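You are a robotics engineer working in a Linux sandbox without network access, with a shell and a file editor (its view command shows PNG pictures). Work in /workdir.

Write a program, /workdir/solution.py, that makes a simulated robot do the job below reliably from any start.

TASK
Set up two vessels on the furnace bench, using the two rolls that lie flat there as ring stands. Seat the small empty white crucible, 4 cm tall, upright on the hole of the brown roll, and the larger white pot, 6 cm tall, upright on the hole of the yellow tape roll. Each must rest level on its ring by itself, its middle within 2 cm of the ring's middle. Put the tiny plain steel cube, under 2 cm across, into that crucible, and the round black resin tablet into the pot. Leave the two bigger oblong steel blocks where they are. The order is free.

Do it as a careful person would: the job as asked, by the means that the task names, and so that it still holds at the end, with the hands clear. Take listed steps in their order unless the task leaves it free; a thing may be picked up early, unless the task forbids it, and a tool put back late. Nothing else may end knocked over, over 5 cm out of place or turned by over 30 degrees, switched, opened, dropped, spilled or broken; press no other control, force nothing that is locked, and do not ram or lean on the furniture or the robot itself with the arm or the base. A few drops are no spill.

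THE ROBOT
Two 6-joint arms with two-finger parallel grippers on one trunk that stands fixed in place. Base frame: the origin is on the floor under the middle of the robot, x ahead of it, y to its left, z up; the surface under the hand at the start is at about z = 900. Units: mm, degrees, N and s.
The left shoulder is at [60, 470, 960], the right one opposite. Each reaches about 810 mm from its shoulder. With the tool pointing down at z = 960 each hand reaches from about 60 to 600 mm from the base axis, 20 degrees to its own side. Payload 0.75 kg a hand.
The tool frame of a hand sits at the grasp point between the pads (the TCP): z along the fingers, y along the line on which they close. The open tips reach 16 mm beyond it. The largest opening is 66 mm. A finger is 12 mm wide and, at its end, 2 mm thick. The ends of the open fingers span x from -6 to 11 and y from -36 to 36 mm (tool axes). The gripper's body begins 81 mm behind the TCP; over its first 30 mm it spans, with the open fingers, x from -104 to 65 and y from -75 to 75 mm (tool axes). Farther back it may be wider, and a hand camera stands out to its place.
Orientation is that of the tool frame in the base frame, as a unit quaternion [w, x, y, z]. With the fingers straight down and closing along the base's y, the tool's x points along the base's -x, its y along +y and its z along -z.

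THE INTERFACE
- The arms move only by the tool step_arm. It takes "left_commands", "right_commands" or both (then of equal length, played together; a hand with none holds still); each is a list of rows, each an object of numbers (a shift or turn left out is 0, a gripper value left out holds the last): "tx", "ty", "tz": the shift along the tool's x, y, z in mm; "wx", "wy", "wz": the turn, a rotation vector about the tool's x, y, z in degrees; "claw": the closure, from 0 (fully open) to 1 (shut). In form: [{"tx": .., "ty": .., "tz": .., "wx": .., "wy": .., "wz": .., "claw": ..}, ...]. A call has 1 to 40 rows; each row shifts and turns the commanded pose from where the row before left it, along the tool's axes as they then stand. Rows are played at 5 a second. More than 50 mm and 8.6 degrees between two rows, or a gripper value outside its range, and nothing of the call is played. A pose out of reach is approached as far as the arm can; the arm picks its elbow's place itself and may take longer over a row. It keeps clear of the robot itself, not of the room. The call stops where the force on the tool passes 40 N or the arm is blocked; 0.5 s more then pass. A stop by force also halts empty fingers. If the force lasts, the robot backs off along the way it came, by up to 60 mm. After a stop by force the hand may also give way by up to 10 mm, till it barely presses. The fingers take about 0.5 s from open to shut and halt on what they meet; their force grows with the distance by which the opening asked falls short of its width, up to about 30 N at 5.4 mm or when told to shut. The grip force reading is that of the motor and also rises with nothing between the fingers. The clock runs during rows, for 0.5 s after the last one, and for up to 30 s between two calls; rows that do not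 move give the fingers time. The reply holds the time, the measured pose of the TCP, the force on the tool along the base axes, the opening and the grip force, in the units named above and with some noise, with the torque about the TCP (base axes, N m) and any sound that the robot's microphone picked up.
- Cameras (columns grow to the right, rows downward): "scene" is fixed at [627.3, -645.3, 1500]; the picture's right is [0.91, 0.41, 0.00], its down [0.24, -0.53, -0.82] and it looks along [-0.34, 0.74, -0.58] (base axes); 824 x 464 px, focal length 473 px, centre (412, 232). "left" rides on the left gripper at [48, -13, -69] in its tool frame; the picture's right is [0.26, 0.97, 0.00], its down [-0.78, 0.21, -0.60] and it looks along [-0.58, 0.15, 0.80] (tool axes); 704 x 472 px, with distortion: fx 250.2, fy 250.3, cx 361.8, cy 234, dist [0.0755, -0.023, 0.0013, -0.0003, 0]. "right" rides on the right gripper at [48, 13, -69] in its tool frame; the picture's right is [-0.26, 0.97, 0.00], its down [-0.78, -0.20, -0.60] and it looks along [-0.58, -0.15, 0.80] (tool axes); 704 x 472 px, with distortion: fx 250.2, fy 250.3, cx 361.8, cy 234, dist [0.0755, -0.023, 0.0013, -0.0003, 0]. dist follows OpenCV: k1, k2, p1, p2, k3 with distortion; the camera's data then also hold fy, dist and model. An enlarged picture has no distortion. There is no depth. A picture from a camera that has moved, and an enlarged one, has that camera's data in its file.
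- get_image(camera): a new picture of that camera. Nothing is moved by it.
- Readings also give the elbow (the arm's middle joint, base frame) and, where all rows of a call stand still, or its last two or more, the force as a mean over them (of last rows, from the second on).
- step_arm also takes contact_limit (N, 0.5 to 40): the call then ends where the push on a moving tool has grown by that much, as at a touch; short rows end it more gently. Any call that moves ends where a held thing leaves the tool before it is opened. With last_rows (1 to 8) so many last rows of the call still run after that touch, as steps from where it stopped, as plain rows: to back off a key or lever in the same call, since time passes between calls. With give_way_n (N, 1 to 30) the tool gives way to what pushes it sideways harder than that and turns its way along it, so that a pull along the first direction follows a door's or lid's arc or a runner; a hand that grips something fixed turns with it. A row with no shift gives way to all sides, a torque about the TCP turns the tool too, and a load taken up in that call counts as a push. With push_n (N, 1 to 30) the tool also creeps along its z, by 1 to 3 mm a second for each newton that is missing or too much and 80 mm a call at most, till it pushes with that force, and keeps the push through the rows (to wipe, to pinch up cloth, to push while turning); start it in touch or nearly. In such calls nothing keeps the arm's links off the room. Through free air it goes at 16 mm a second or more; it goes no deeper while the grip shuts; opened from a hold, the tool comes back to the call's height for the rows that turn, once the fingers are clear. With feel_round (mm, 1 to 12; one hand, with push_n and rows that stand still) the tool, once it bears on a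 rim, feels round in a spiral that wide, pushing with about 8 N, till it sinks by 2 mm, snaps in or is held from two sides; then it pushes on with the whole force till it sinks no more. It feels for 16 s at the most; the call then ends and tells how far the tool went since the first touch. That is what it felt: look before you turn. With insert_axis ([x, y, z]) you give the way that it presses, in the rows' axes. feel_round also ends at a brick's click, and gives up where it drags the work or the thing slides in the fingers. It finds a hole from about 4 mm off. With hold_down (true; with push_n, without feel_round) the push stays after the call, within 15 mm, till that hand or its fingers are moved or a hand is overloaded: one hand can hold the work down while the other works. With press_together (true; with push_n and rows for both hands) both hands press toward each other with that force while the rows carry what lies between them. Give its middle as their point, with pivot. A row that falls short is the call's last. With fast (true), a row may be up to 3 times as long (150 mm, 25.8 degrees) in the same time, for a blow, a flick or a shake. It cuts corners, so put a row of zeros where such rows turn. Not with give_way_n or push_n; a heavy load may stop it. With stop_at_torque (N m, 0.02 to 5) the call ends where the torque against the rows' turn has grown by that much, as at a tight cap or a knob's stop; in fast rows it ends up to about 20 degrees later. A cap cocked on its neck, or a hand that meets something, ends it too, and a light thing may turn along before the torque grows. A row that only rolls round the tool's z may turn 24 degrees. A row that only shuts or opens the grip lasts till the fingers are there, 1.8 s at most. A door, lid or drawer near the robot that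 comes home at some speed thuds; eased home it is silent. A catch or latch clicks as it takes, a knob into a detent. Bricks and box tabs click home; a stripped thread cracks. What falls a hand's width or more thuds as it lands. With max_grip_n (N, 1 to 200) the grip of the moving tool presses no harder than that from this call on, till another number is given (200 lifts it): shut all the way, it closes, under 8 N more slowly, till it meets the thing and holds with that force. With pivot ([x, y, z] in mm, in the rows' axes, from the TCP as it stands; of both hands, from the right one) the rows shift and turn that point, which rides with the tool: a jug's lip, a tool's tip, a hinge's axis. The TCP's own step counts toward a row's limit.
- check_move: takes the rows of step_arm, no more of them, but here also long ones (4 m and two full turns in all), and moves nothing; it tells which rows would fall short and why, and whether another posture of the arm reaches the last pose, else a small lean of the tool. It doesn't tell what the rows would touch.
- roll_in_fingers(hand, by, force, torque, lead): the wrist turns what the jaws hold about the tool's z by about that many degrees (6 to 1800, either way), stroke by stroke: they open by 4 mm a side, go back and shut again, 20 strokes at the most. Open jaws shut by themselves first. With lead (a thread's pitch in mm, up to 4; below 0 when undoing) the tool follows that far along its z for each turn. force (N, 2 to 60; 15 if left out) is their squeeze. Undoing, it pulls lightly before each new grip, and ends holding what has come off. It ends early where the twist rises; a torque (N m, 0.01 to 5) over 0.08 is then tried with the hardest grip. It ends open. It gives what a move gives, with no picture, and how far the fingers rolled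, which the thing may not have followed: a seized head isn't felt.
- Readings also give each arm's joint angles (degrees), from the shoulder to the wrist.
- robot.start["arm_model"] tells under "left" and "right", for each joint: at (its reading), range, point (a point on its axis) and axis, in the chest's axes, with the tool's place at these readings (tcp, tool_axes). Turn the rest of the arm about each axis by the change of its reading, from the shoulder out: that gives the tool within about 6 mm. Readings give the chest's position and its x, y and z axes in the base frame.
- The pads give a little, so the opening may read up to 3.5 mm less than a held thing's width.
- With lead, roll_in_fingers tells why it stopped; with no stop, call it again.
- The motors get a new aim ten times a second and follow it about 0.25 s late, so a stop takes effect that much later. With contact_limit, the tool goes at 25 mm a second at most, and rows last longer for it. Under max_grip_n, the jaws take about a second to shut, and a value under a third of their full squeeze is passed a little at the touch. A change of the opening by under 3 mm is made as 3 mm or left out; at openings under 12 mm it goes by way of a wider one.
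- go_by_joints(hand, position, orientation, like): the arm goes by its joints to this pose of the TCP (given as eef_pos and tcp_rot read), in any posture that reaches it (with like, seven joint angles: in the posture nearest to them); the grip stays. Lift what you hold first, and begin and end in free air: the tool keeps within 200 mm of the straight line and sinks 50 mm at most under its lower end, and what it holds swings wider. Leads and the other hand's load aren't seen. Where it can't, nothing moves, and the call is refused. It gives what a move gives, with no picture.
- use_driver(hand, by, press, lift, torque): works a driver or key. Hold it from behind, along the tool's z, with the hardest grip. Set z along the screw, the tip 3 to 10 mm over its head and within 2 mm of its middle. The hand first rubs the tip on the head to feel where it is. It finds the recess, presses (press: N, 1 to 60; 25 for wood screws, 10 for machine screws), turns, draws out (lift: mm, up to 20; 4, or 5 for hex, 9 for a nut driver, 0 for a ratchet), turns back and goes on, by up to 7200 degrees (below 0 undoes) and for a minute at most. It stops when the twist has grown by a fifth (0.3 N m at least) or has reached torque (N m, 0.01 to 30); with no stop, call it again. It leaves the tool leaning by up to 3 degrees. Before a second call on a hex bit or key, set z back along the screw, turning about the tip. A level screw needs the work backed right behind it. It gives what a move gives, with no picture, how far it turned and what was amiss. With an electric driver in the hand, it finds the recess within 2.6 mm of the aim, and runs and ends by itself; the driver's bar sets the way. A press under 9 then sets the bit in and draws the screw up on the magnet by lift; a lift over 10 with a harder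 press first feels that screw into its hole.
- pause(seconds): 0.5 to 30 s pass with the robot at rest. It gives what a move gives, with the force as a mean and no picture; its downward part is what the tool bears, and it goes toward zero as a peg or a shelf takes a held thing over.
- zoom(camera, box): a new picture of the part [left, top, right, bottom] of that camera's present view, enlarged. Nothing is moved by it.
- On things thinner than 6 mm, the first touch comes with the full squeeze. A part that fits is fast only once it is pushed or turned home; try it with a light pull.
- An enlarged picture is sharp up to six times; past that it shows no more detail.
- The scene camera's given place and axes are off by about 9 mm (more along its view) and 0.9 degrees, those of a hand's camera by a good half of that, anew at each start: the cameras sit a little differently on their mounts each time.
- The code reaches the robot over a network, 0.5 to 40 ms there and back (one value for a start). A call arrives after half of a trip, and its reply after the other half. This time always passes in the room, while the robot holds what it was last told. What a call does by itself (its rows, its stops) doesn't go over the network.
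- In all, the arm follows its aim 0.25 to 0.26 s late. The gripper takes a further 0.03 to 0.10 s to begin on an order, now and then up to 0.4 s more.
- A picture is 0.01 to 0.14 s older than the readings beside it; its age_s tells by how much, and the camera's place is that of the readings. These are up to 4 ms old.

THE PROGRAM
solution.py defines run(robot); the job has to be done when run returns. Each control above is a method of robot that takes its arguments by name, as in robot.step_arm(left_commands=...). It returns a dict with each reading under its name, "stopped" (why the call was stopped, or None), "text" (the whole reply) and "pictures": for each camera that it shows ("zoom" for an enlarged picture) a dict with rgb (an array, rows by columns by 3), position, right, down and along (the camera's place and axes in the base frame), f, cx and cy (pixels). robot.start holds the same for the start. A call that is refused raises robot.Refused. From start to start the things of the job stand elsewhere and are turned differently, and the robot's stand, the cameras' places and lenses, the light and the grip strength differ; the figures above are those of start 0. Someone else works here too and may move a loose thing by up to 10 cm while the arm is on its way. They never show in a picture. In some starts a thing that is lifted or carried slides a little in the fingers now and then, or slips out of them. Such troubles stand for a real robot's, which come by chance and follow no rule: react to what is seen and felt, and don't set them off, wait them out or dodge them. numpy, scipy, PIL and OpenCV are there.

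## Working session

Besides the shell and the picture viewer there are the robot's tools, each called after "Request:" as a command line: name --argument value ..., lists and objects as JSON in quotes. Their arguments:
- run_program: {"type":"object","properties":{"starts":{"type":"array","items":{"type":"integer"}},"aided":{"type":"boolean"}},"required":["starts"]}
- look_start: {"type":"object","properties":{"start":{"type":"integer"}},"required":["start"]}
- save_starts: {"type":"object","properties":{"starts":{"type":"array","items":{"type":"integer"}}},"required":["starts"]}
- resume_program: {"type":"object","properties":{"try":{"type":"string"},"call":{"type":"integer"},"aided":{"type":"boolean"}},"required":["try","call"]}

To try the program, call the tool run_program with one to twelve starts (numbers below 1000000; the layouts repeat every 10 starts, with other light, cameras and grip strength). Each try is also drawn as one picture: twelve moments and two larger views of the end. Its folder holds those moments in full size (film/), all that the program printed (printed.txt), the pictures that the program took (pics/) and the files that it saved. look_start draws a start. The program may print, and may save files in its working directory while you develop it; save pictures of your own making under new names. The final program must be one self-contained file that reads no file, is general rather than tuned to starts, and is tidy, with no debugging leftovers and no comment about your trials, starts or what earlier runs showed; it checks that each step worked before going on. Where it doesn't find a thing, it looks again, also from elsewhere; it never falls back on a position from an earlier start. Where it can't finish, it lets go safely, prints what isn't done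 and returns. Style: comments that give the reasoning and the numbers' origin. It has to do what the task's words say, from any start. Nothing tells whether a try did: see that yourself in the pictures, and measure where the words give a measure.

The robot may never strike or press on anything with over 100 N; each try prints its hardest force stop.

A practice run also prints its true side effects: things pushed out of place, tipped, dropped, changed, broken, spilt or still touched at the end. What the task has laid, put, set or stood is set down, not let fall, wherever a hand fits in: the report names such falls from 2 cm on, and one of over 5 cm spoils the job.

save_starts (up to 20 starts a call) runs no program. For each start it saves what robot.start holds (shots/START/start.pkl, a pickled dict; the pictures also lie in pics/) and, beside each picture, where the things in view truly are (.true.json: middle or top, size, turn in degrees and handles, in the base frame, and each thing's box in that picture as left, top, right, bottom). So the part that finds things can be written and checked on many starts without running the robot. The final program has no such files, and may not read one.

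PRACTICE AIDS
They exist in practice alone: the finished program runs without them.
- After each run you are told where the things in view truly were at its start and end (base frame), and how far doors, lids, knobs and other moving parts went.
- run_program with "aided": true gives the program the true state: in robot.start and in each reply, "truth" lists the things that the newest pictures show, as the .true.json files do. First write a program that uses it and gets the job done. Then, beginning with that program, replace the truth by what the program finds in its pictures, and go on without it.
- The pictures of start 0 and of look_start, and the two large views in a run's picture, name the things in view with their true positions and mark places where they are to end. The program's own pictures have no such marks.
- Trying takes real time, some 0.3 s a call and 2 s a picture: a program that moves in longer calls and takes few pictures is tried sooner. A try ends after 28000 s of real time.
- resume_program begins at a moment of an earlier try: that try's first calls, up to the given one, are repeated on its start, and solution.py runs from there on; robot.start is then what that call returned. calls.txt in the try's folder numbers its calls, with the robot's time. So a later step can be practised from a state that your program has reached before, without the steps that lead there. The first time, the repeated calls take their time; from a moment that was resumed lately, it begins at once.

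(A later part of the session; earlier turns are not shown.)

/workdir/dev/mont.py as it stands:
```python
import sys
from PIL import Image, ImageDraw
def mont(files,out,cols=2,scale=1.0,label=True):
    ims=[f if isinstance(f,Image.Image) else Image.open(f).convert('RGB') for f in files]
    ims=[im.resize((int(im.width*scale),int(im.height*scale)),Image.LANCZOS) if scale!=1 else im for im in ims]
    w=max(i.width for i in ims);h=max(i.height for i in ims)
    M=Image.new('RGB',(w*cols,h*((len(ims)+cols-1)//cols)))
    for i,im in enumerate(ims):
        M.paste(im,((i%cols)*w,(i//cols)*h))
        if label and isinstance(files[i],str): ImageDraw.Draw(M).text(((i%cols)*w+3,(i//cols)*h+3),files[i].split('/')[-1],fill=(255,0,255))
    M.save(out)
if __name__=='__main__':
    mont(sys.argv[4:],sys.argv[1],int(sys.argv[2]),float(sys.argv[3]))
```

```bash
cd /workdir; cat src/5_job.py
```

```text
# ---------------------------------------------------------------------------------------------
# Ways to take a thing and places to leave it.
# ---------------------------------------------------------------------------------------------

# For each thing: how far below its top the fingertips go, and the best tilt of the tool.
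# The vessels are held above their centres of mass. The pot's rim is only 2 mm narrower than the
# open hand, so it is taken aslant and lower down. The contents are held near their tops, so that
# they reach down into the vessels, which the fingers can enter by about 10 mm only.
GRIPS = {"cube": ((6, 8), 0), "tablet": ((6,), 0), "crucible": ((10,), 20), "pot": ((28, 34), 40)}
PINCH_DEPTH = 10  # where the open hand has no room, a vessel is pinched by its wall, this far down
AZIMUTHS, TILTS = np.arange(0, 360, 15), np.arange(-60, 71, 5)
SKEWS = np.array([0, -12, 12, -24, 24])  # a box that is met askew turns between the fingers
GRIP_FORCE = 15   # N; some fifteen times the weight of a filled vessel
STANDOFF = 45     # the hand stops and looks this far from a thing

Transfer = collections.namedtuple("Transfer", "cost thing goal arm grip skew width opening")
IMPOSSIBLE = Transfer(np.inf, *[None] * 7)


def backed(poses, distance):
    return poses @ shift(-distance * UP)


def raised(poses, height):
    return shift(height * UP) @ poses


def above(poses, height):
    """Raised, and from 10 mm on drawn back: at full stretch the arm needs no more reach up there."""
    return shift(height * UP - 0.4 * max(height - 10, 0) * poses[..., :3, 2] * [1, 1, 0]) @ poses


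def grips(thing):
    """Kinds of grip: a tool pose in the thing's frame, the turns about the thing's axis by which
    it may be varied, the width between the fingers, and a cost."""
    depths, best_tilt = GRIPS[thing.name]
    shape = thing.shape
    for tilt in TILTS:
        tool = heading(0, tilt) @ shift(-TIP)
        for rank, depth in enumerate(depths):
            # Slanting fingers reach a little past the widest place, so that their pads lie on it.
            T = shift([4 * np.sin(np.radians(tilt)), 0, thing.height - depth]) @ tool
            cost = 0.2 * abs(tilt - best_tilt) + 4 * rank
            if isinstance(shape, Box):
                for quarter in range(4):
                    width = 2 * shape.half[1 - quarter % 2]
                    yield about("z", 90 * quarter) @ T, SKEWS, width, cost
            else:
                width = 2 * np.interp(thing.height - depth, shape.heights, shape.radii)
                yield T, AZIMUTHS, width, cost
        if shape.wall and abs(tilt) <= 40:
            # A slanting finger crosses the wall on a chord; its middle is put on the radius.
            ahead = 0.6 * PINCH_DEPTH * np.tan(np.radians(tilt))
            for side in (-1, 1):
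                at = [ahead, side * (shape.radii[-1] - shape.wall), thing.height - PINCH_DEPTH]
                yield shift(at) @ tool, AZIMUTHS, shape.wall + 1, 40 + 0.3 * abs(tilt)


class Stand:
    """A goal: the thing stands upright on a free spot, or at a height over a partner's foot."""

    over, within = staticmethod(above), 2.0

    def __init__(self, world, partner=None, height=0, spot=None):
        self.world, self.partner, self.height, self.spot = world, partner, height, spot

    def __str__(self):
        return f"the {self.partner.name}" if self.partner else "a free spot"

    def point(self):
        return place(self.world.pose(self.partner)) + self.height * UP if self.partner else self.spot

    def opening(self, width):
        return min(width + 16, MAX_OPENING)

    def ends(self, thing, helds, width):
        """For each way to hold the thing: tool poses for letting go, and their own costs."""
        T = inv(helds)[:, None]
        return shift(self.point()) @ about("z", AZIMUTHS - azimuth_of(T)) @ T, 0


class Fill(Stand):
    """A goal: the thing is let go as deep in a vessel as the fingers can reach."""

    over, within = staticmethod(raised), 1.2

    def __init__(self, world, vessel):
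        super().__init__(world, vessel)

    def opening(self, width):
        return width + 2.5

    def ends(self, thing, helds, width):
        # The part of the fingers that is 8 mm behind their tips is kept on the vessel's axis.
        tilts, heights = np.arange(-20, 41, 10), self.partner.height + np.arange(-14, 12, 0.5)
        poses = shift(np.outer(heights, UP)) @ (heading(0, tilts) @ shift(8 * UP - TIP))[:, None]
        skin = np.concatenate(apply(np.array(finger_frames(self.opening(width))), TIP_SKIN))
        fits = self.partner.shape.distance(apply(poses, skin)).min(-1) > 2.5
        poses = about("z", AZIMUTHS)[:, None] @ poses[np.arange(len(tilts)), fits.argmax(1)]
        poses = poses.reshape(1, -1, 4, 4)
        things = poses @ helds[:, None]
        fall = apply(things, thing.shape.middle[None])[..., 0, 2] - thing.height / 2 - FLOOR
        return shift(self.point()) @ poses, 8 * fall + 0.3 * lean(things)


def end_costs(world, arm, thing, helds, width, goal):
    """For each way to hold a thing, the costs of the tool poses for letting it go at a goal."""
    poses, own = goal.ends(thing, helds, width)
    flat = poses.reshape(-1, 4, 4)
    planner = Planner(world, arm, goal.opening(width), thing, partner=goal.partner)
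    cost = planner.cost(flat, backed(flat, 20), backed(flat, STANDOFF))
    cost += Planner(world, arm, width, thing).cost(goal.over(flat, 35)) / 4
    return own + cost.reshape(poses.shape[:2])


def plan(world, thing, goal):
    """The cheapest way for one hand to take a thing to a goal."""
    kinds, best = list(grips(thing)), IMPOSSIBLE
    for arm, width in itertools.product(world.arms.values(), {kind[2] for kind in kinds}):
        tools, skews, _, own = map(np.array, zip(*(kind for kind in kinds if kind[2] == width)))
        poses = (world.pose(thing) @ about("z", skews) @ tools[:, None]).reshape(-1, 4, 4)
        own = own[:, None] + np.abs(skews) * isinstance(thing.shape, Box)
        lift = Planner(world, arm, width, thing).cost(above(poses, 25)) / 4
        stages = [backed(poses, distance) for distance in (0, 8, 16, 28, STANDOFF)]
        # The fingers come 12 mm clear of the thing on each side; where it is tight, 6 mm.
        for opening in {min(width + spare, MAX_OPENING) for spare in (24, 12)}:
            costs = lift + Planner(world, arm, opening, partner=thing).cost(*stages)
            costs = own + costs.reshape(own.shape)
            usable = np.flatnonzero(costs.min(1) < best.cost)
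            if len(usable):
                totals = costs[usable].min(1) + end_costs(
                    world, arm, thing, inv(tools[usable]), width, goal).min(1)
                k = usable[totals.argmin()]
                if totals.min() < best.cost:
                    best = Transfer(totals.min(), thing, goal, arm, tools[k],
                                    skews[k, costs[k].argmin()], width, opening)
    return best


def plan_from(world, moved, point, thing, goal):
    """The same, supposing that something stood upright at another point."""
    base = moved.base
    moved.base = nudge(shift(point), -world.state[moved.slot])
    transfer = plan(world, thing, goal)
    moved.base = base
    return transfer


def free_spots(world, thing):
    """Goals on the open bench, well back from its edge, beginning where both arms reach best."""
    spots, free = world.ground(thing, thing.shape.radius + 20)
    spots = spots[free & (GROUND[:, 0] > 55)]
    goals = []
    while len(spots) and len(goals) < 8:
        spot = spots[np.max([norm(spots - arm.shoulder) for arm in world.arms.values()], 0).argmin()]
        goals.append(Stand(world, spot=spot))
        spots = spots[norm(spots - spot) > 55]
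    return goals


def seat(world, vessel, roll):
    return Stand(world, roll, roll.height - SINKS.get((vessel.name, roll.name), 0))


def next_transfer(world, thing, goal, vessel, detours):
    """The first move toward a goal: the direct one, or one that brings the vessel to a better
    place first. Of the detours, the given ones compete with the direct move; a free spot is
    taken only if nothing else will do."""
    best = plan(world, thing, goal)
    for detour in detours + free_spots(world, vessel):
        if best.arm and not detour.partner:
            break
        then = plan_from(world, vessel, detour.point(), thing, goal).cost + 25
        if then < best.cost:
            first = plan(world, vessel, detour)
            best = first._replace(cost=then) if first.arm else best
    return best


# ---------------------------------------------------------------------------------------------
# The job.
# ---------------------------------------------------------------------------------------------

PAIRS = (("cube", "crucible", "brown roll"), ("tablet", "pot", "yellow roll"))
CENTRED, LEVEL = 8.0, 3.0  # mm and degrees; a vessel that sits worse is seated again
PRESS = 9.0  # mm beyond the touch; the soft joints make some 5 N of that
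SLID = np.array([5, 0.5, 5, 2, 12, 2])  # how a thing may have moved between the pads


class Job(Driver):

    def __init__(self, robot):
        super().__init__(robot)
        self.pairs = [[self.things[name] for name in names] for names in PAIRS]
        self.eyes = []                      # the places from which it has searched
        self.moves = collections.Counter()  # how often a thing was brought to another

    # Finding things.

    def survey(self):
        """Find the furniture, then the things, beginning with the pictures that are there."""
        views = [View(camera, self.robot.start["pictures"][camera])
                 for camera in ("scene", "left", "right")]
        for _ in range(3):
            if self.world.find_furniture(views[0]):
                break
            for arm in self.arms.values():  # the hands may be in the way; behind them is free air
                self.go(arm, shift([-40, 0, 0]) @ self.world.tool(arm), BRISK)
            views = [self.picture(view.camera) for view in views]
        else:
            raise Mishap("the bench is not to be seen")
        self.study(views[0])
        front = place(self.world.pose(self.world.furniture))[0]
        for y in (-330, 0, 330):
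            self.study(self.picture("scene", np.array([front + 150, y, BENCH_Z]), 170))
        for view in views[1:]:
            self.study(view)

    def look_at(self, point):
        """Look at a point with a hand's camera: steeply, past all else, and from a new place."""
        azimuth, tilt, distance = grid(AZIMUTHS, np.arange(-45, 46, 15), [85, 150]).T
        poses = shift(point) @ heading(azimuth, tilt) @ shift(np.outer(-distance, UP))
        options = []
        for arm in self.arms.values():
            planner, eyes = Planner(self.world, arm, arm.opening), place(poses @ arm.mount)
            slant = np.degrees(np.arccos((eyes - point)[:, 2] / norm(eyes - point)))
            cost = planner.cost(poses) + slant + distance / 3 + 60 * planner.in_between(point, eyes)
            for earlier in self.eyes[-6:]:
                cost += np.maximum(80 - norm(eyes - earlier), 0) / 2
            options.append((cost.min(), arm, poses[cost.argmin()]))
        cost, arm, T = min(options, key=lambda option: option[0])
        if np.isfinite(cost):
            self.eyes.append(place(T @ arm.mount))
            try:
                self.take_over(arm)
                self.travel(arm, T)
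            except Mishap as mishap:
                print(mishap)
            self.study(self.picture(arm.name))

    def hunt(self, thing, looks=12, enough=0.0):
        """Look for a missing thing, till the odds of the best place left are no more than `enough`."""
        for _ in range(2):
            if thing.missing and thing.vessel and not thing.vessel.missing:
                self.look_at(place(self.world.pose(thing.vessel)) + 22 * UP)
        for look in range(looks):
            if not thing.missing:
                break
            point, odds = self.world.likeliest(thing)
            if odds <= enough:
                break
            if look == 0 and thing.last_seen is not None:
                self.study(self.picture("scene", point, 150))
            else:
                self.look_at(point + 10 * UP)
        return not thing.missing

    def watch(self, arm, thing=None):
        """Look with the hand's camera: its load must be there, and so must the given thing."""
        self.check_load(arm)
        view, here = self.picture(arm.name), place(self.world.tool(arm))
        shown = self.study(view, here)
        if arm.load and arm.load.doubted:
            self.world.loosen(arm.load.slot, SLID)
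            self.world.absorb(view)
        if thing and thing not in shown:
            self.study(self.picture("scene", here, 150))
            if thing.missing:
                raise Mishap(f"the {thing.name} is not where it was")
        return view

    # Losing things.

    def lose(self, thing, point):
        """Forget where a thing is. It may have fallen over, or into its vessel if that is near."""
        thing.base, thing.holder, thing.last_seen = None, None, point
        thing.searched, thing.votes = 0, 0
        if len(thing.rests) == 1:
            thing.rests += turned(on_its_side(thing.shape), 15, 360)
        for content, vessel, _ in self.pairs:
            if thing is vessel and content.inside:
                self.lose(content, point)
            elif thing is content:
                # A slip is noticed up to 60 mm of the way late.
                near = vessel.base is None or norm((place(self.world.pose(vessel)) - point)[:2]) < 70
                content.vessel = vessel if near else None

    def check_load(self, arm):
        thing = arm.load
        if thing and arm.opening < 0.6 * arm.gripped:
            self.lose(thing, place(self.world.pose(thing)))
            arm.load = None
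            raise Mishap(f"the {thing.name} has slipped out of the fingers")

    def back_off(self, arm):
        """After a mishap, take the hand away from what it is close to, by the roomiest way."""
        planner, T = self.planner(arm), self.world.tool(arm)
        if planner.room(T[None])[0] < TRAVEL_ROOM:
            ways = [line(T, end, 5) for end in (backed(T, STANDOFF), above(T, 30))]
            self.follow(arm, max(ways, key=lambda way: planner.room(way).mean()))

    # Handling things.

    def park(self, arm):
        T = shift([220, arm.shoulder[1], BENCH_Z + 220]) @ heading(0, 0)
        if self.miss(arm, T) > 30:
            self.travel(arm, T)

    def take_over(self, arm):
        """Get the other arm out of the way."""
        for other in self.arms.values():
            if other is not arm:
                self.park(other)

    def close_in(self, arm, aim, within, thing):
        """Go to a pose that depends on what is seen, until a picture shows the tool there."""
        for _ in range(3):
            before = aim()
            self.go(arm, before, GENTLE, within)
            self.watch(arm, thing)
            if norm(place(aim()) - place(before)) > 10:
                raise Mishap("a thing has moved")
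            if self.miss(arm, aim()) < 1.2 * within:
                break

    def pick(self, transfer):
        """Take a thing and lift it."""
        arm, thing, world = transfer.arm, transfer.thing, self.world

        def aim(distance=0):
            return backed(world.pose(thing) @ about("z", transfer.skew) @ transfer.grip, distance)

        self.take_over(arm)
        self.open_to(arm, transfer.opening)
        planned, solids = aim(STANDOFF), thing.solids
        self.travel(arm, planned)
        view = self.watch(arm, thing)
        if len(thing.variants) > 1:  # only from near by can a cube's three sides be told apart
            world.find(view, thing, place(world.pose(thing)), 10)
        if thing.solids is not solids or norm(difference(aim(STANDOFF), planned)) > 12:
            raise Mishap(f"from near by, the {thing.name} lies otherwise than was thought")
        self.close_in(arm, lambda: aim(25), 2.0, thing)
        if self.planner(arm, thing).room(np.array([aim(12), aim()])).min() < -2:
            raise Mishap(f"something is in the way to the {thing.name}")
        self.close_in(arm, aim, 1.5, thing)
        # The fingers centre the thing and turn it square; along their pads it stays where it is.
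        held = inv(transfer.grip)
        held[[0, 2], 3] += place(inv(world.tool(arm)) @ aim())[[0, 2]]
        self.open_to(arm, 0, max_grip_n=GRIP_FORCE)
        if not max(transfer.width - 5, 0.7) < arm.opening < transfer.width + 4:  # the pads give
            closed = arm.opening
            self.open_to(arm, transfer.opening)
            raise Mishap(f"the fingers closed to {closed:.0f} mm, not on the {thing.name}")
        world.put(thing, held, IN_HAND, arm)
        arm.load, arm.gripped, thing.handled = thing, arm.opening, True
        self.go(arm, above(world.tool(arm), 25), GENTLE)
        self.watch(arm)

    def deliver(self, arm, width, goal):
        """Bring an arm's load to a goal, let it go there and draw back."""
        thing, world = arm.load, self.world

        def aim(height=0):
            return goal.over(goal.ends(thing, self.held(arm)[None], width)[0][0, k], height)

        costs = end_costs(world, arm, thing, self.held(arm)[None], width, goal)[0]
        if not np.isfinite(costs.min()):
            raise Mishap(f"this hand cannot bring the {thing.name} to {goal}")
        k = costs.argmin()
        # The way ends with the load 18 mm above the partner's top.
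        lowest = apply(aim() @ self.held(arm), thing.shape.rings)[..., 2].min()
        top = place(world.pose(goal.partner))[2] + goal.partner.height if goal.partner else lowest
        rise = 18 + max(top - lowest, 0)
        planned = aim(rise)
        self.travel(arm, planned)
        self.watch(arm, goal.partner)
        if norm(difference(aim(rise), planned)) > 12:
            raise Mishap("a thing has moved")
        self.close_in(arm, lambda: aim(rise - 10), 2.0, goal.partner)
        self.close_in(arm, lambda: aim(6), goal.within, goal.partner)
        if isinstance(goal, Fill):
            self.go(arm, aim(), GENTLE / 2)
            self.check_load(arm)
            self.let_go(arm, arm.opening + 3.5)
            self.lose(thing, goal.point())
            # Shut fingers come out without dragging the vessel along; they also prove it empty.
            self.open_to(arm, 0.5 * width)
        else:
            self.press_home(arm, aim, goal.partner)
            T = shift(goal.point()) @ about("z", azimuth_of(world.pose(thing)))
            self.let_go(arm, goal.opening(width))
            world.put(thing, T, [3, 3, 2, 3, 3, 0])
        self.go(arm, backed(world.tool(arm), STANDOFF), GENTLE)
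        self.may_have_moved(goal.partner)
        self.watch(arm)

    def may_have_moved(self, partner):
        if partner:
            self.world.loosen(partner.slot, [1.5, 1.5, 0, 0, 0, 0])

    def press_home(self, arm, aim, roll):
        """Set a load down firmly, and level.

        A crucible that is let go 1 mm above its seat pivots on one side of the hole and ends
        3 degrees askew. Pressed down, it draws the roll under its middle instead.
        """
        for attempt in range(3):
            if attempt:
                self.go(arm, aim(4), GENTLE / 2)
            self.go(arm, aim(-PRESS), GENTLE / 2, touching=True)
            self.relax(arm)
            self.may_have_moved(roll)
            self.world.loosen(arm.load.slot, SLID / 4)
            self.watch(arm)
            sinks = roll and (arm.load.name, roll.name) in SINKS
            if not sinks or lean(self.world.pose(arm.load)) < 2:
                break

    def let_go(self, arm, opening):
        self.open_to(arm, opening)
        arm.load = None

    def carry_out(self, transfer):
        """Make a transfer. What cannot be brought to its goal is set down on a free spot."""
        arm, thing, goal = transfer.arm, transfer.thing, transfer.goal
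        print(f"{arm.name} hand: the {thing.name} to {goal}")
        origin = Stand(self.world, spot=place(self.world.pose(thing)))
        try:
            self.pick(transfer)
        except Mishap as mishap:
            self.recover(arm, mishap)
        for goal in 3 * [goal] + [origin] + free_spots(self.world, thing):
            if arm.load and not (goal.partner and goal.partner.missing):
                try:
                    self.deliver(arm, transfer.width, goal)
                except Mishap as mishap:
                    self.recover(arm, mishap)
        self.set_down(arm)

    def set_down(self, arm):
        """The last resort for a load: lower it onto whatever is below, and let go there."""
        if arm.load:
            thing, T = arm.load, self.world.tool(arm)
            way = line(T, raised(T, BENCH_Z - place(T)[2]), 2)
            clear = np.cumprod(self.planner(arm).room(way) > -3, dtype=bool)
            try:
                self.follow(arm, np.concatenate([[T], way[clear]]), touching=True)
            except Mishap as mishap:
                print(mishap)
            point = place(self.world.pose(thing))
            self.let_go(arm, arm.opening + 16)
            self.lose(thing, point)
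            self.go(arm, backed(self.world.tool(arm), STANDOFF), GENTLE)

    def recover(self, arm, mishap):
        print(mishap)
        for step in (self.watch, self.back_off):
            try:
                step(arm)
            except Mishap as further:
                print(further)

    # The whole.

    def seated(self, vessel, roll):
        if vessel.missing or roll.missing:
            return False
        T = self.world.pose(vessel)
        offset = place(T) - seat(self.world, vessel, roll).point()
        # Each new try has its own risks, so a little less is asked after the first.
        level = LEVEL + min(max(self.moves[vessel, roll] - 1, 0), 3)
        return norm(offset[:2]) < CENTRED and abs(offset[2]) < 6 and lean(T) < level

    def next_step(self, content, vessel, roll):
        """The thing to move next for one vessel, its goal, and the detours worth weighing.

        A vessel is best filled on the bench, where a touch does no harm, and seated last.
        """
        if not (self.hunt(vessel) and self.hunt(roll)):
            return None
        goals = [] if self.seated(vessel, roll) else [seat(self.world, vessel, roll)]
        # What has most likely gone into its vessel, though no picture tells yet, is not sought long.
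        looks = 2 if content.vessel and content.votes == 0 else 12
        if lean(self.world.pose(vessel)) < 10 and self.hunt(content, looks) and not content.inside:
            return content, Fill(self.world, vessel), goals
        return (vessel, goals[0], []) if goals else None

    def work_on(self, content, vessel, roll):
        doubts = 0
        for _ in range(10):
            for thing in self.things.values():  # what could be in the way must be known
                if not any(thing in pair for pair in self.pairs):
                    self.hunt(thing, looks=2, enough=0.5)
            step = self.next_step(content, vessel, roll)
            if not step or doubts == 2:
                break
            thing, goal, detours = step
            if thing.missing or goal.partner.missing:
                continue
            transfer = next_transfer(self.world, thing, goal, vessel, detours)
            if transfer.arm:
                self.moves[transfer.thing, transfer.goal.partner] += 1
                self.carry_out(transfer)
            else:
                print(f"no way is seen to bring the {thing.name} to {goal}; looking closer")
                doubts += 1
                for point in (place(self.world.pose(thing)), goal.point()):
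                    self.look_at(point + 20 * UP)

    def inspect(self):
        """With the hands clear, look at both vessels again. Returns what is not done."""
        for arm in self.arms.values():
            try:
                self.park(arm)
            except Mishap as mishap:
                print(mishap)
        for _, vessel, _ in self.pairs:
            if vessel.base is not None:
                self.study(self.picture("scene", place(self.world.pose(vessel)), 90))
        return self.undone()

    def undone(self):
        return ([f"the {content.name} was not seen in the {vessel.name}"
                 for content, vessel, _ in self.pairs if not content.inside]
                + [f"the {vessel.name} does not sit level on the {roll.name}"
                   for _, vessel, roll in self.pairs if not self.seated(vessel, roll)])

    def work(self):
        self.survey()
        for _ in range(3):
            for pair in self.pairs:
                self.work_on(*pair)
            if not self.inspect():
                break


def run(robot):
    job = Job(robot)
    try:
        job.work()
    except Mishap as mishap:
        print(mishap)
    undone = job.undone()
    print("Not done: " + "; ".join(undone) if undone else "Both vessels are seated and filled.")
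```

```bash
cd /workdir; ls dev; cat dev/hook.py; cat dev/util.py; cat dev/build.sh; cat dev/ed.py; cat dev/both.sh
```

```text
__pycache__
base.py
both.sh
build.sh
calib.py
e1.py
ed.py
f1.py
f2.py
f3.py
f4.py
furn.py
g1.py
g2.py
h1.py
hook.py
i1.py
i2.py
m1.py
m2.py
mont.py
p1.py
p2.py
prog.py
s1.py
s2.py
s3.py
s4.py
s5.py
shape_over.py
t1.py
t10.py
t11.py
t2.py
t3.py
t4.py
t5.py
t6.py
t7.py
t8.py
t9.py
util.py
vis0.py


# ================= development hook =================
import pickle as _pickle, time as _time, traceback as _tb, sys as _sys
_sys.path.insert(0,'/workdir/dev')
import util as _U
_run=run
class _Spy:
    def __init__(s,robot): s._r=robot; s.start=robot.start; s.Refused=robot.Refused; s.log=[('start',{},robot.start)]; s.truth={}; s.note(robot.start)
    def note(s,r):
        for t in r.get('truth',[]) or []: s.truth[t['name']]=t
    def __getattr__(s,name):
        f=getattr(s._r,name)
        def g(**kw):
            r=f(**kw); s.note(r); c=dict(r)
            if c.get('pictures'): c['pictures']={k:dict(p,rgb=cv2.imencode('.png',p['rgb'],[cv2.IMWRITE_PNG_COMPRESSION,1])[1]) for k,p in c['pictures'].items()}
            s.log.append((name,kw,c)); return r
        return g
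def run(robot):
    spy=_Spy(robot); F=open('trace.txt','w'); me=_sys.modules.get(__name__) or type('M',(),globals())
    M=type('M',(),{k:staticmethod(v) if callable(v) else v for k,v in globals().items() if k in('apply','place')})
    tr=lambda *a:print(' '.join(' '.join(map(str,(len(spy.log)-1,)+a)).replace('[ ','[').replace(' ]',']').split(' ')).replace('   ',' ').replace('  ',' '),file=F,flush=True)
    study,follow,open_to,update=Driver.study,Driver.follow,Driver.open_to,World.update; last={}; snaps=[]
    def upd(s,view,bodies):
        o=update(s,view,bodies); last['o']=o; return o
    def st(s,view,near=None):
        if view is None: return []
        w=s.world; arm=w.arms.get(view.camera); T0=w.tool(arm) if arm else None
        pre=_U.snapshot(w); r=study(s,view,near); out=[]; snaps.append((len(spy.log)-1,view.camera,pre,_U.snapshot(w),[b.name for b in r]))
        for o in last['o']:
            if o.body is not w.furniture: out.append('%s %.2f/%d%s'%(o.body.name[:6],o.support,len(o),'?' if o.body.doubted else ''))
        tr('LOOK',view.camera,int(view.focal[0]),'; '.join(out),'| new',[b.name for b in r if b not in [o.body for o in last['o'] if confirmed(o)]],'| dtool',difference(w.tool(arm),T0).round(1) if arm else '')
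        for t in spy.log[-1][2].get('truth',[]) or []:
            for n in _U.NAMES.get(t['name'],[]):
                b=w.things[n]
                if n in('cube','tablet','pot','crucible') and (b.holder or (b.base is not None and b in r and arm and norm(place(w.pose(b))-place(w.tool(arm)))<90)):
                    tr('    true',n,t['centre'],'tilt',t['tilt'],'z',t['foot_top_z'],*(('est',apply(w.pose(b),(b.height/2*UP)[None])[0].round(1),'lean %.1f'%lean(w.pose(b))) if b.base is not None else ()))
        for n in('cube','tablet'):
            b=w.things[n]
            if b.base is None and b.vessel in r and (w.look_inside(view,b) or not b.votes): tr('    INSIDE',n,w.look_inside(view,b),'votes',b.votes)
        if arm and arm.load: tr('    held',difference(inv(w.tool(arm))@w.pose(arm.load),arm.load.base).round(1))
        if view.rgb is not None: _U.overlay(M,w,view,view.rgb,1).save('o%03d_%s.jpg'%(len(spy.log)-1,view.camera),quality=88)
        return r
    def fo(s,arm,poses,*a,**k):
        try: follow(s,arm,poses,*a,**k)
        finally:
            r=spy.log[-1][2]; T=poses[-1]
            tr('MOVE',arm.name,len(poses),'to',place(T).round(1),'az %.0f t %.0f'%(azimuth_of(T),180-lean(T)),'miss',difference(s.world.tool(arm),T).round(1),'q',arm.joints[2:].round(0),'F %.0f'%norm(np.array(r[arm.name+'_wrist_force'])),r['stopped'] or '')
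    def op(s,arm,opening,**k):
        try: open_to(s,arm,opening,**k)
        finally: tr('CLAW',arm.name,round(float(opening),1),'->',arm.opening,spy.log[-1][2][arm.name+'_gripper_force'])
    vi=View.__init__
    def v_(s,c,p): vi(s,c,p); s.rgb=p['rgb']
    View.__init__=v_; Driver.study,Driver.follow,Driver.open_to,World.update=st,fo,op,upd
    np.set_printoptions(suppress=True,linewidth=250); t0=_time.time(); c0=_time.process_time()
    import builtins; pr=builtins.print
    globals()['print']=lambda *a,**k:(pr(*a,**k),None if 'file' in k else tr('##',*a))
    try: _run(spy)
    except Exception: pr(_tb.format_exc()[-900:]); tr(_tb.format_exc())
    finally:
        View.__init__=vi; Driver.study,Driver.follow,Driver.open_to,World.update=study,follow,open_to,update
        _pickle.dump(spy.log,open('log.pkl','wb')); _pickle.dump(snaps,open('snaps.pkl','wb')); pr('calls',len(spy.log),'real %.0f cpu %.0f'%(_time.time()-t0,_time.process_time()-c0))
import sys; sys.path.insert(0,'/workdir/dev')
import numpy as np, pickle, json, cv2, time
from PIL import Image
from mont import mont
np.set_printoptions(precision=2,suppress=True,linewidth=200)
NAMES={'crucible':['crucible'],'emery cloth roll':['brown roll'],'dosing pot':['pot'],'tape roll':['yellow roll'],'steel section':['cube'],'resin tablet':['tablet'],'steel test block':['block','second block'],'glued stud pair':['stud','second stud']}
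ROOM={0:(0,0),1:(0,0),5:(0,0),2:(100,-50),6:(100,-50),8:(100,-50),3:(50,-50),4:(50,-50),9:(50,-50),7:(50,150)}
def truths(s):
    out={}
    for c in('scene','left','right'):
        d=json.load(open(f'/workdir/shots/{s}/pics/000_{c}.true.json'))
        if isinstance(d,dict): d=d.get('things',d)
        for t in d: out[(t['name'],tuple(np.round(t.get('centre',[0,0,0]))))]=t
    return list(out.values())
def true_of(name,p,tr):
    c=[t for t in tr if name in NAMES.get(t['name'],[])]
    return min(c,key=lambda t:np.hypot(*(np.array(t['centre'][:2])-p[:2]))) if c else None
def overlay(P,w,view,rgb,z=2,hull=False):
    im=cv2.resize(rgb,None,fx=z,fy=z,interpolation=cv2.INTER_CUBIC).copy()
    bodies=[b for b in (w.furniture,*w.things.values()) if b.base is not None and not b.inside]+w.fingers(view)
    os_=w.outlines(view,bodies,w.state)
    dot=lambda a,c:cv2.circle(im,(int(round(((a[0]+.5)*z-.5)*16)),int(round(((a[1]+.5)*z-.5)*16))),int(8+3*z),c,-1,cv2.LINE_AA,4)
    for o,T in zip(os_,w.relatives(view,os_,w.state)):
        for a in o.project(view,T)[0]: dot(a,(255,0,255) if o.body.doubted else (255,0,0))
    if hull:
        C=np.linalg.inv(w.camera(view)); L=[]
        for arm in w.arms.values():
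            f,r=w.arm_solids(arm); L+=f+(r if arm.name!=view.camera else [])
        if w.furniture.base is not None: L+=[(b,w.pose(w.furniture)) for b in w.fittings]
        for s,T in L:
            i,_=s.edges_from(np.linalg.inv(C@T)[:3,3]); X=P.apply(C@T,np.concatenate([s.points[i]+k*s.steps[i] for k in(-.4,-.2,0,.2,.4)]))
            for a in view.pixels(X[view.shows(X)]): dot(a,(0,255,255))
    return Image.fromarray(im)

def snapshot(w):
    an=lambda a:a.name if a else None
    return dict(state=w.state.copy(),cov=w.covariance.astype(np.float32),furn=w.furniture.base,
      arms={n:dict(joints=a.joints.copy(),opening=a.opening,command=a.command.copy(),friction=a.friction.copy(),droop=a.droop.copy(),load=an(a.load),gripped=a.gripped,mount=a.mount) for n,a in w.arms.items()},
      things={n:dict(base=b.base,holder=an(b.holder),doubted=b.doubted,last_seen=b.last_seen,vessel=an(b.vessel),votes=b.votes,handled=b.handled,variant=[i for i,v in enumerate(b.variants) if v is b.solids][0],rests=len(b.rests)) for n,b in w.things.items()})
def restore(w,s):
    w.state=s['state'].copy(); w.covariance=s['cov'].astype(float); w.furniture.base=s['furn']
    for n,d in s['arms'].items():
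        a=w.arms[n]; vars(a).update({k:(v.copy() if hasattr(v,'copy') else v) for k,v in d.items()}); a.load=w.things.get(d['load'])
    for n,d in s['things'].items():
        b=w.things[n]; b.base=d['base']; b.holder=w.arms.get(d['holder']); b.doubted=d['doubted']; b.last_seen=d['last_seen']; b.vessel=w.things.get(d['vessel']); b.votes=d.get('votes',int(d.get('inside',0))); b.handled=d.get('handled',False); b.solids=b.variants[d['variant']]
def load_run(name):
    d=f'/workdir/runs/{name}/'; return pickle.load(open(d+'log.pkl','rb')),pickle.load(open(d+'snaps.pkl','rb'))
def picture_of(log,k,camera=None):
    ps=log[k][2]['pictures']; p=dict(ps[camera] if camera in ps else list(ps.values())[0])
    if p['rgb'].ndim<3: p['rgb']=cv2.imdecode(p['rgb'],1)
    return p
#!/bin/bash
# usage: build.sh [lib|dev|final]
cd /workdir
cat src/[1-9]_*.py > dev/prog.py
case "$1" in
 dev) cat dev/prog.py dev/hook.py > solution.py;;
 final) cp dev/prog.py solution.py;;
esac
def sub(f,a,b):
    f='/workdir/src/'+{1:'1_geometry',2:'2_models',3:'3_sight',4:'4_motion',5:'5_job'}[f]+'.py'
    s=open(f).read(); assert s.count(a)==1,(f,s.count(a),a); open(f,'w').write(s.replace(a,b))
def span(f,a,z,b):
    f='/workdir/src/'+{1:'1_geometry',2:'2_models',3:'3_sight',4:'4_motion',5:'5_job'}[f]+'.py'
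    s=open(f).read(); assert s.count(a)==1,(f,s.count(a),a); i=s.index(a); j=s.index(z,i) if z else len(s); open(f,'w').write(s[:i]+b+s[j:])
#!/bin/bash
export OMP_NUM_THREADS=1 OPENBLAS_NUM_THREADS=1; cd /workdir/dev; ./build.sh lib; f=$1; shift
python3 $f 0 "$@" > /tmp/a.txt 2>&1 & python3 $f 1 "$@" > /tmp/b.txt 2>&1; wait; cat /tmp/a.txt /tmp/b.txt | sort -V
```

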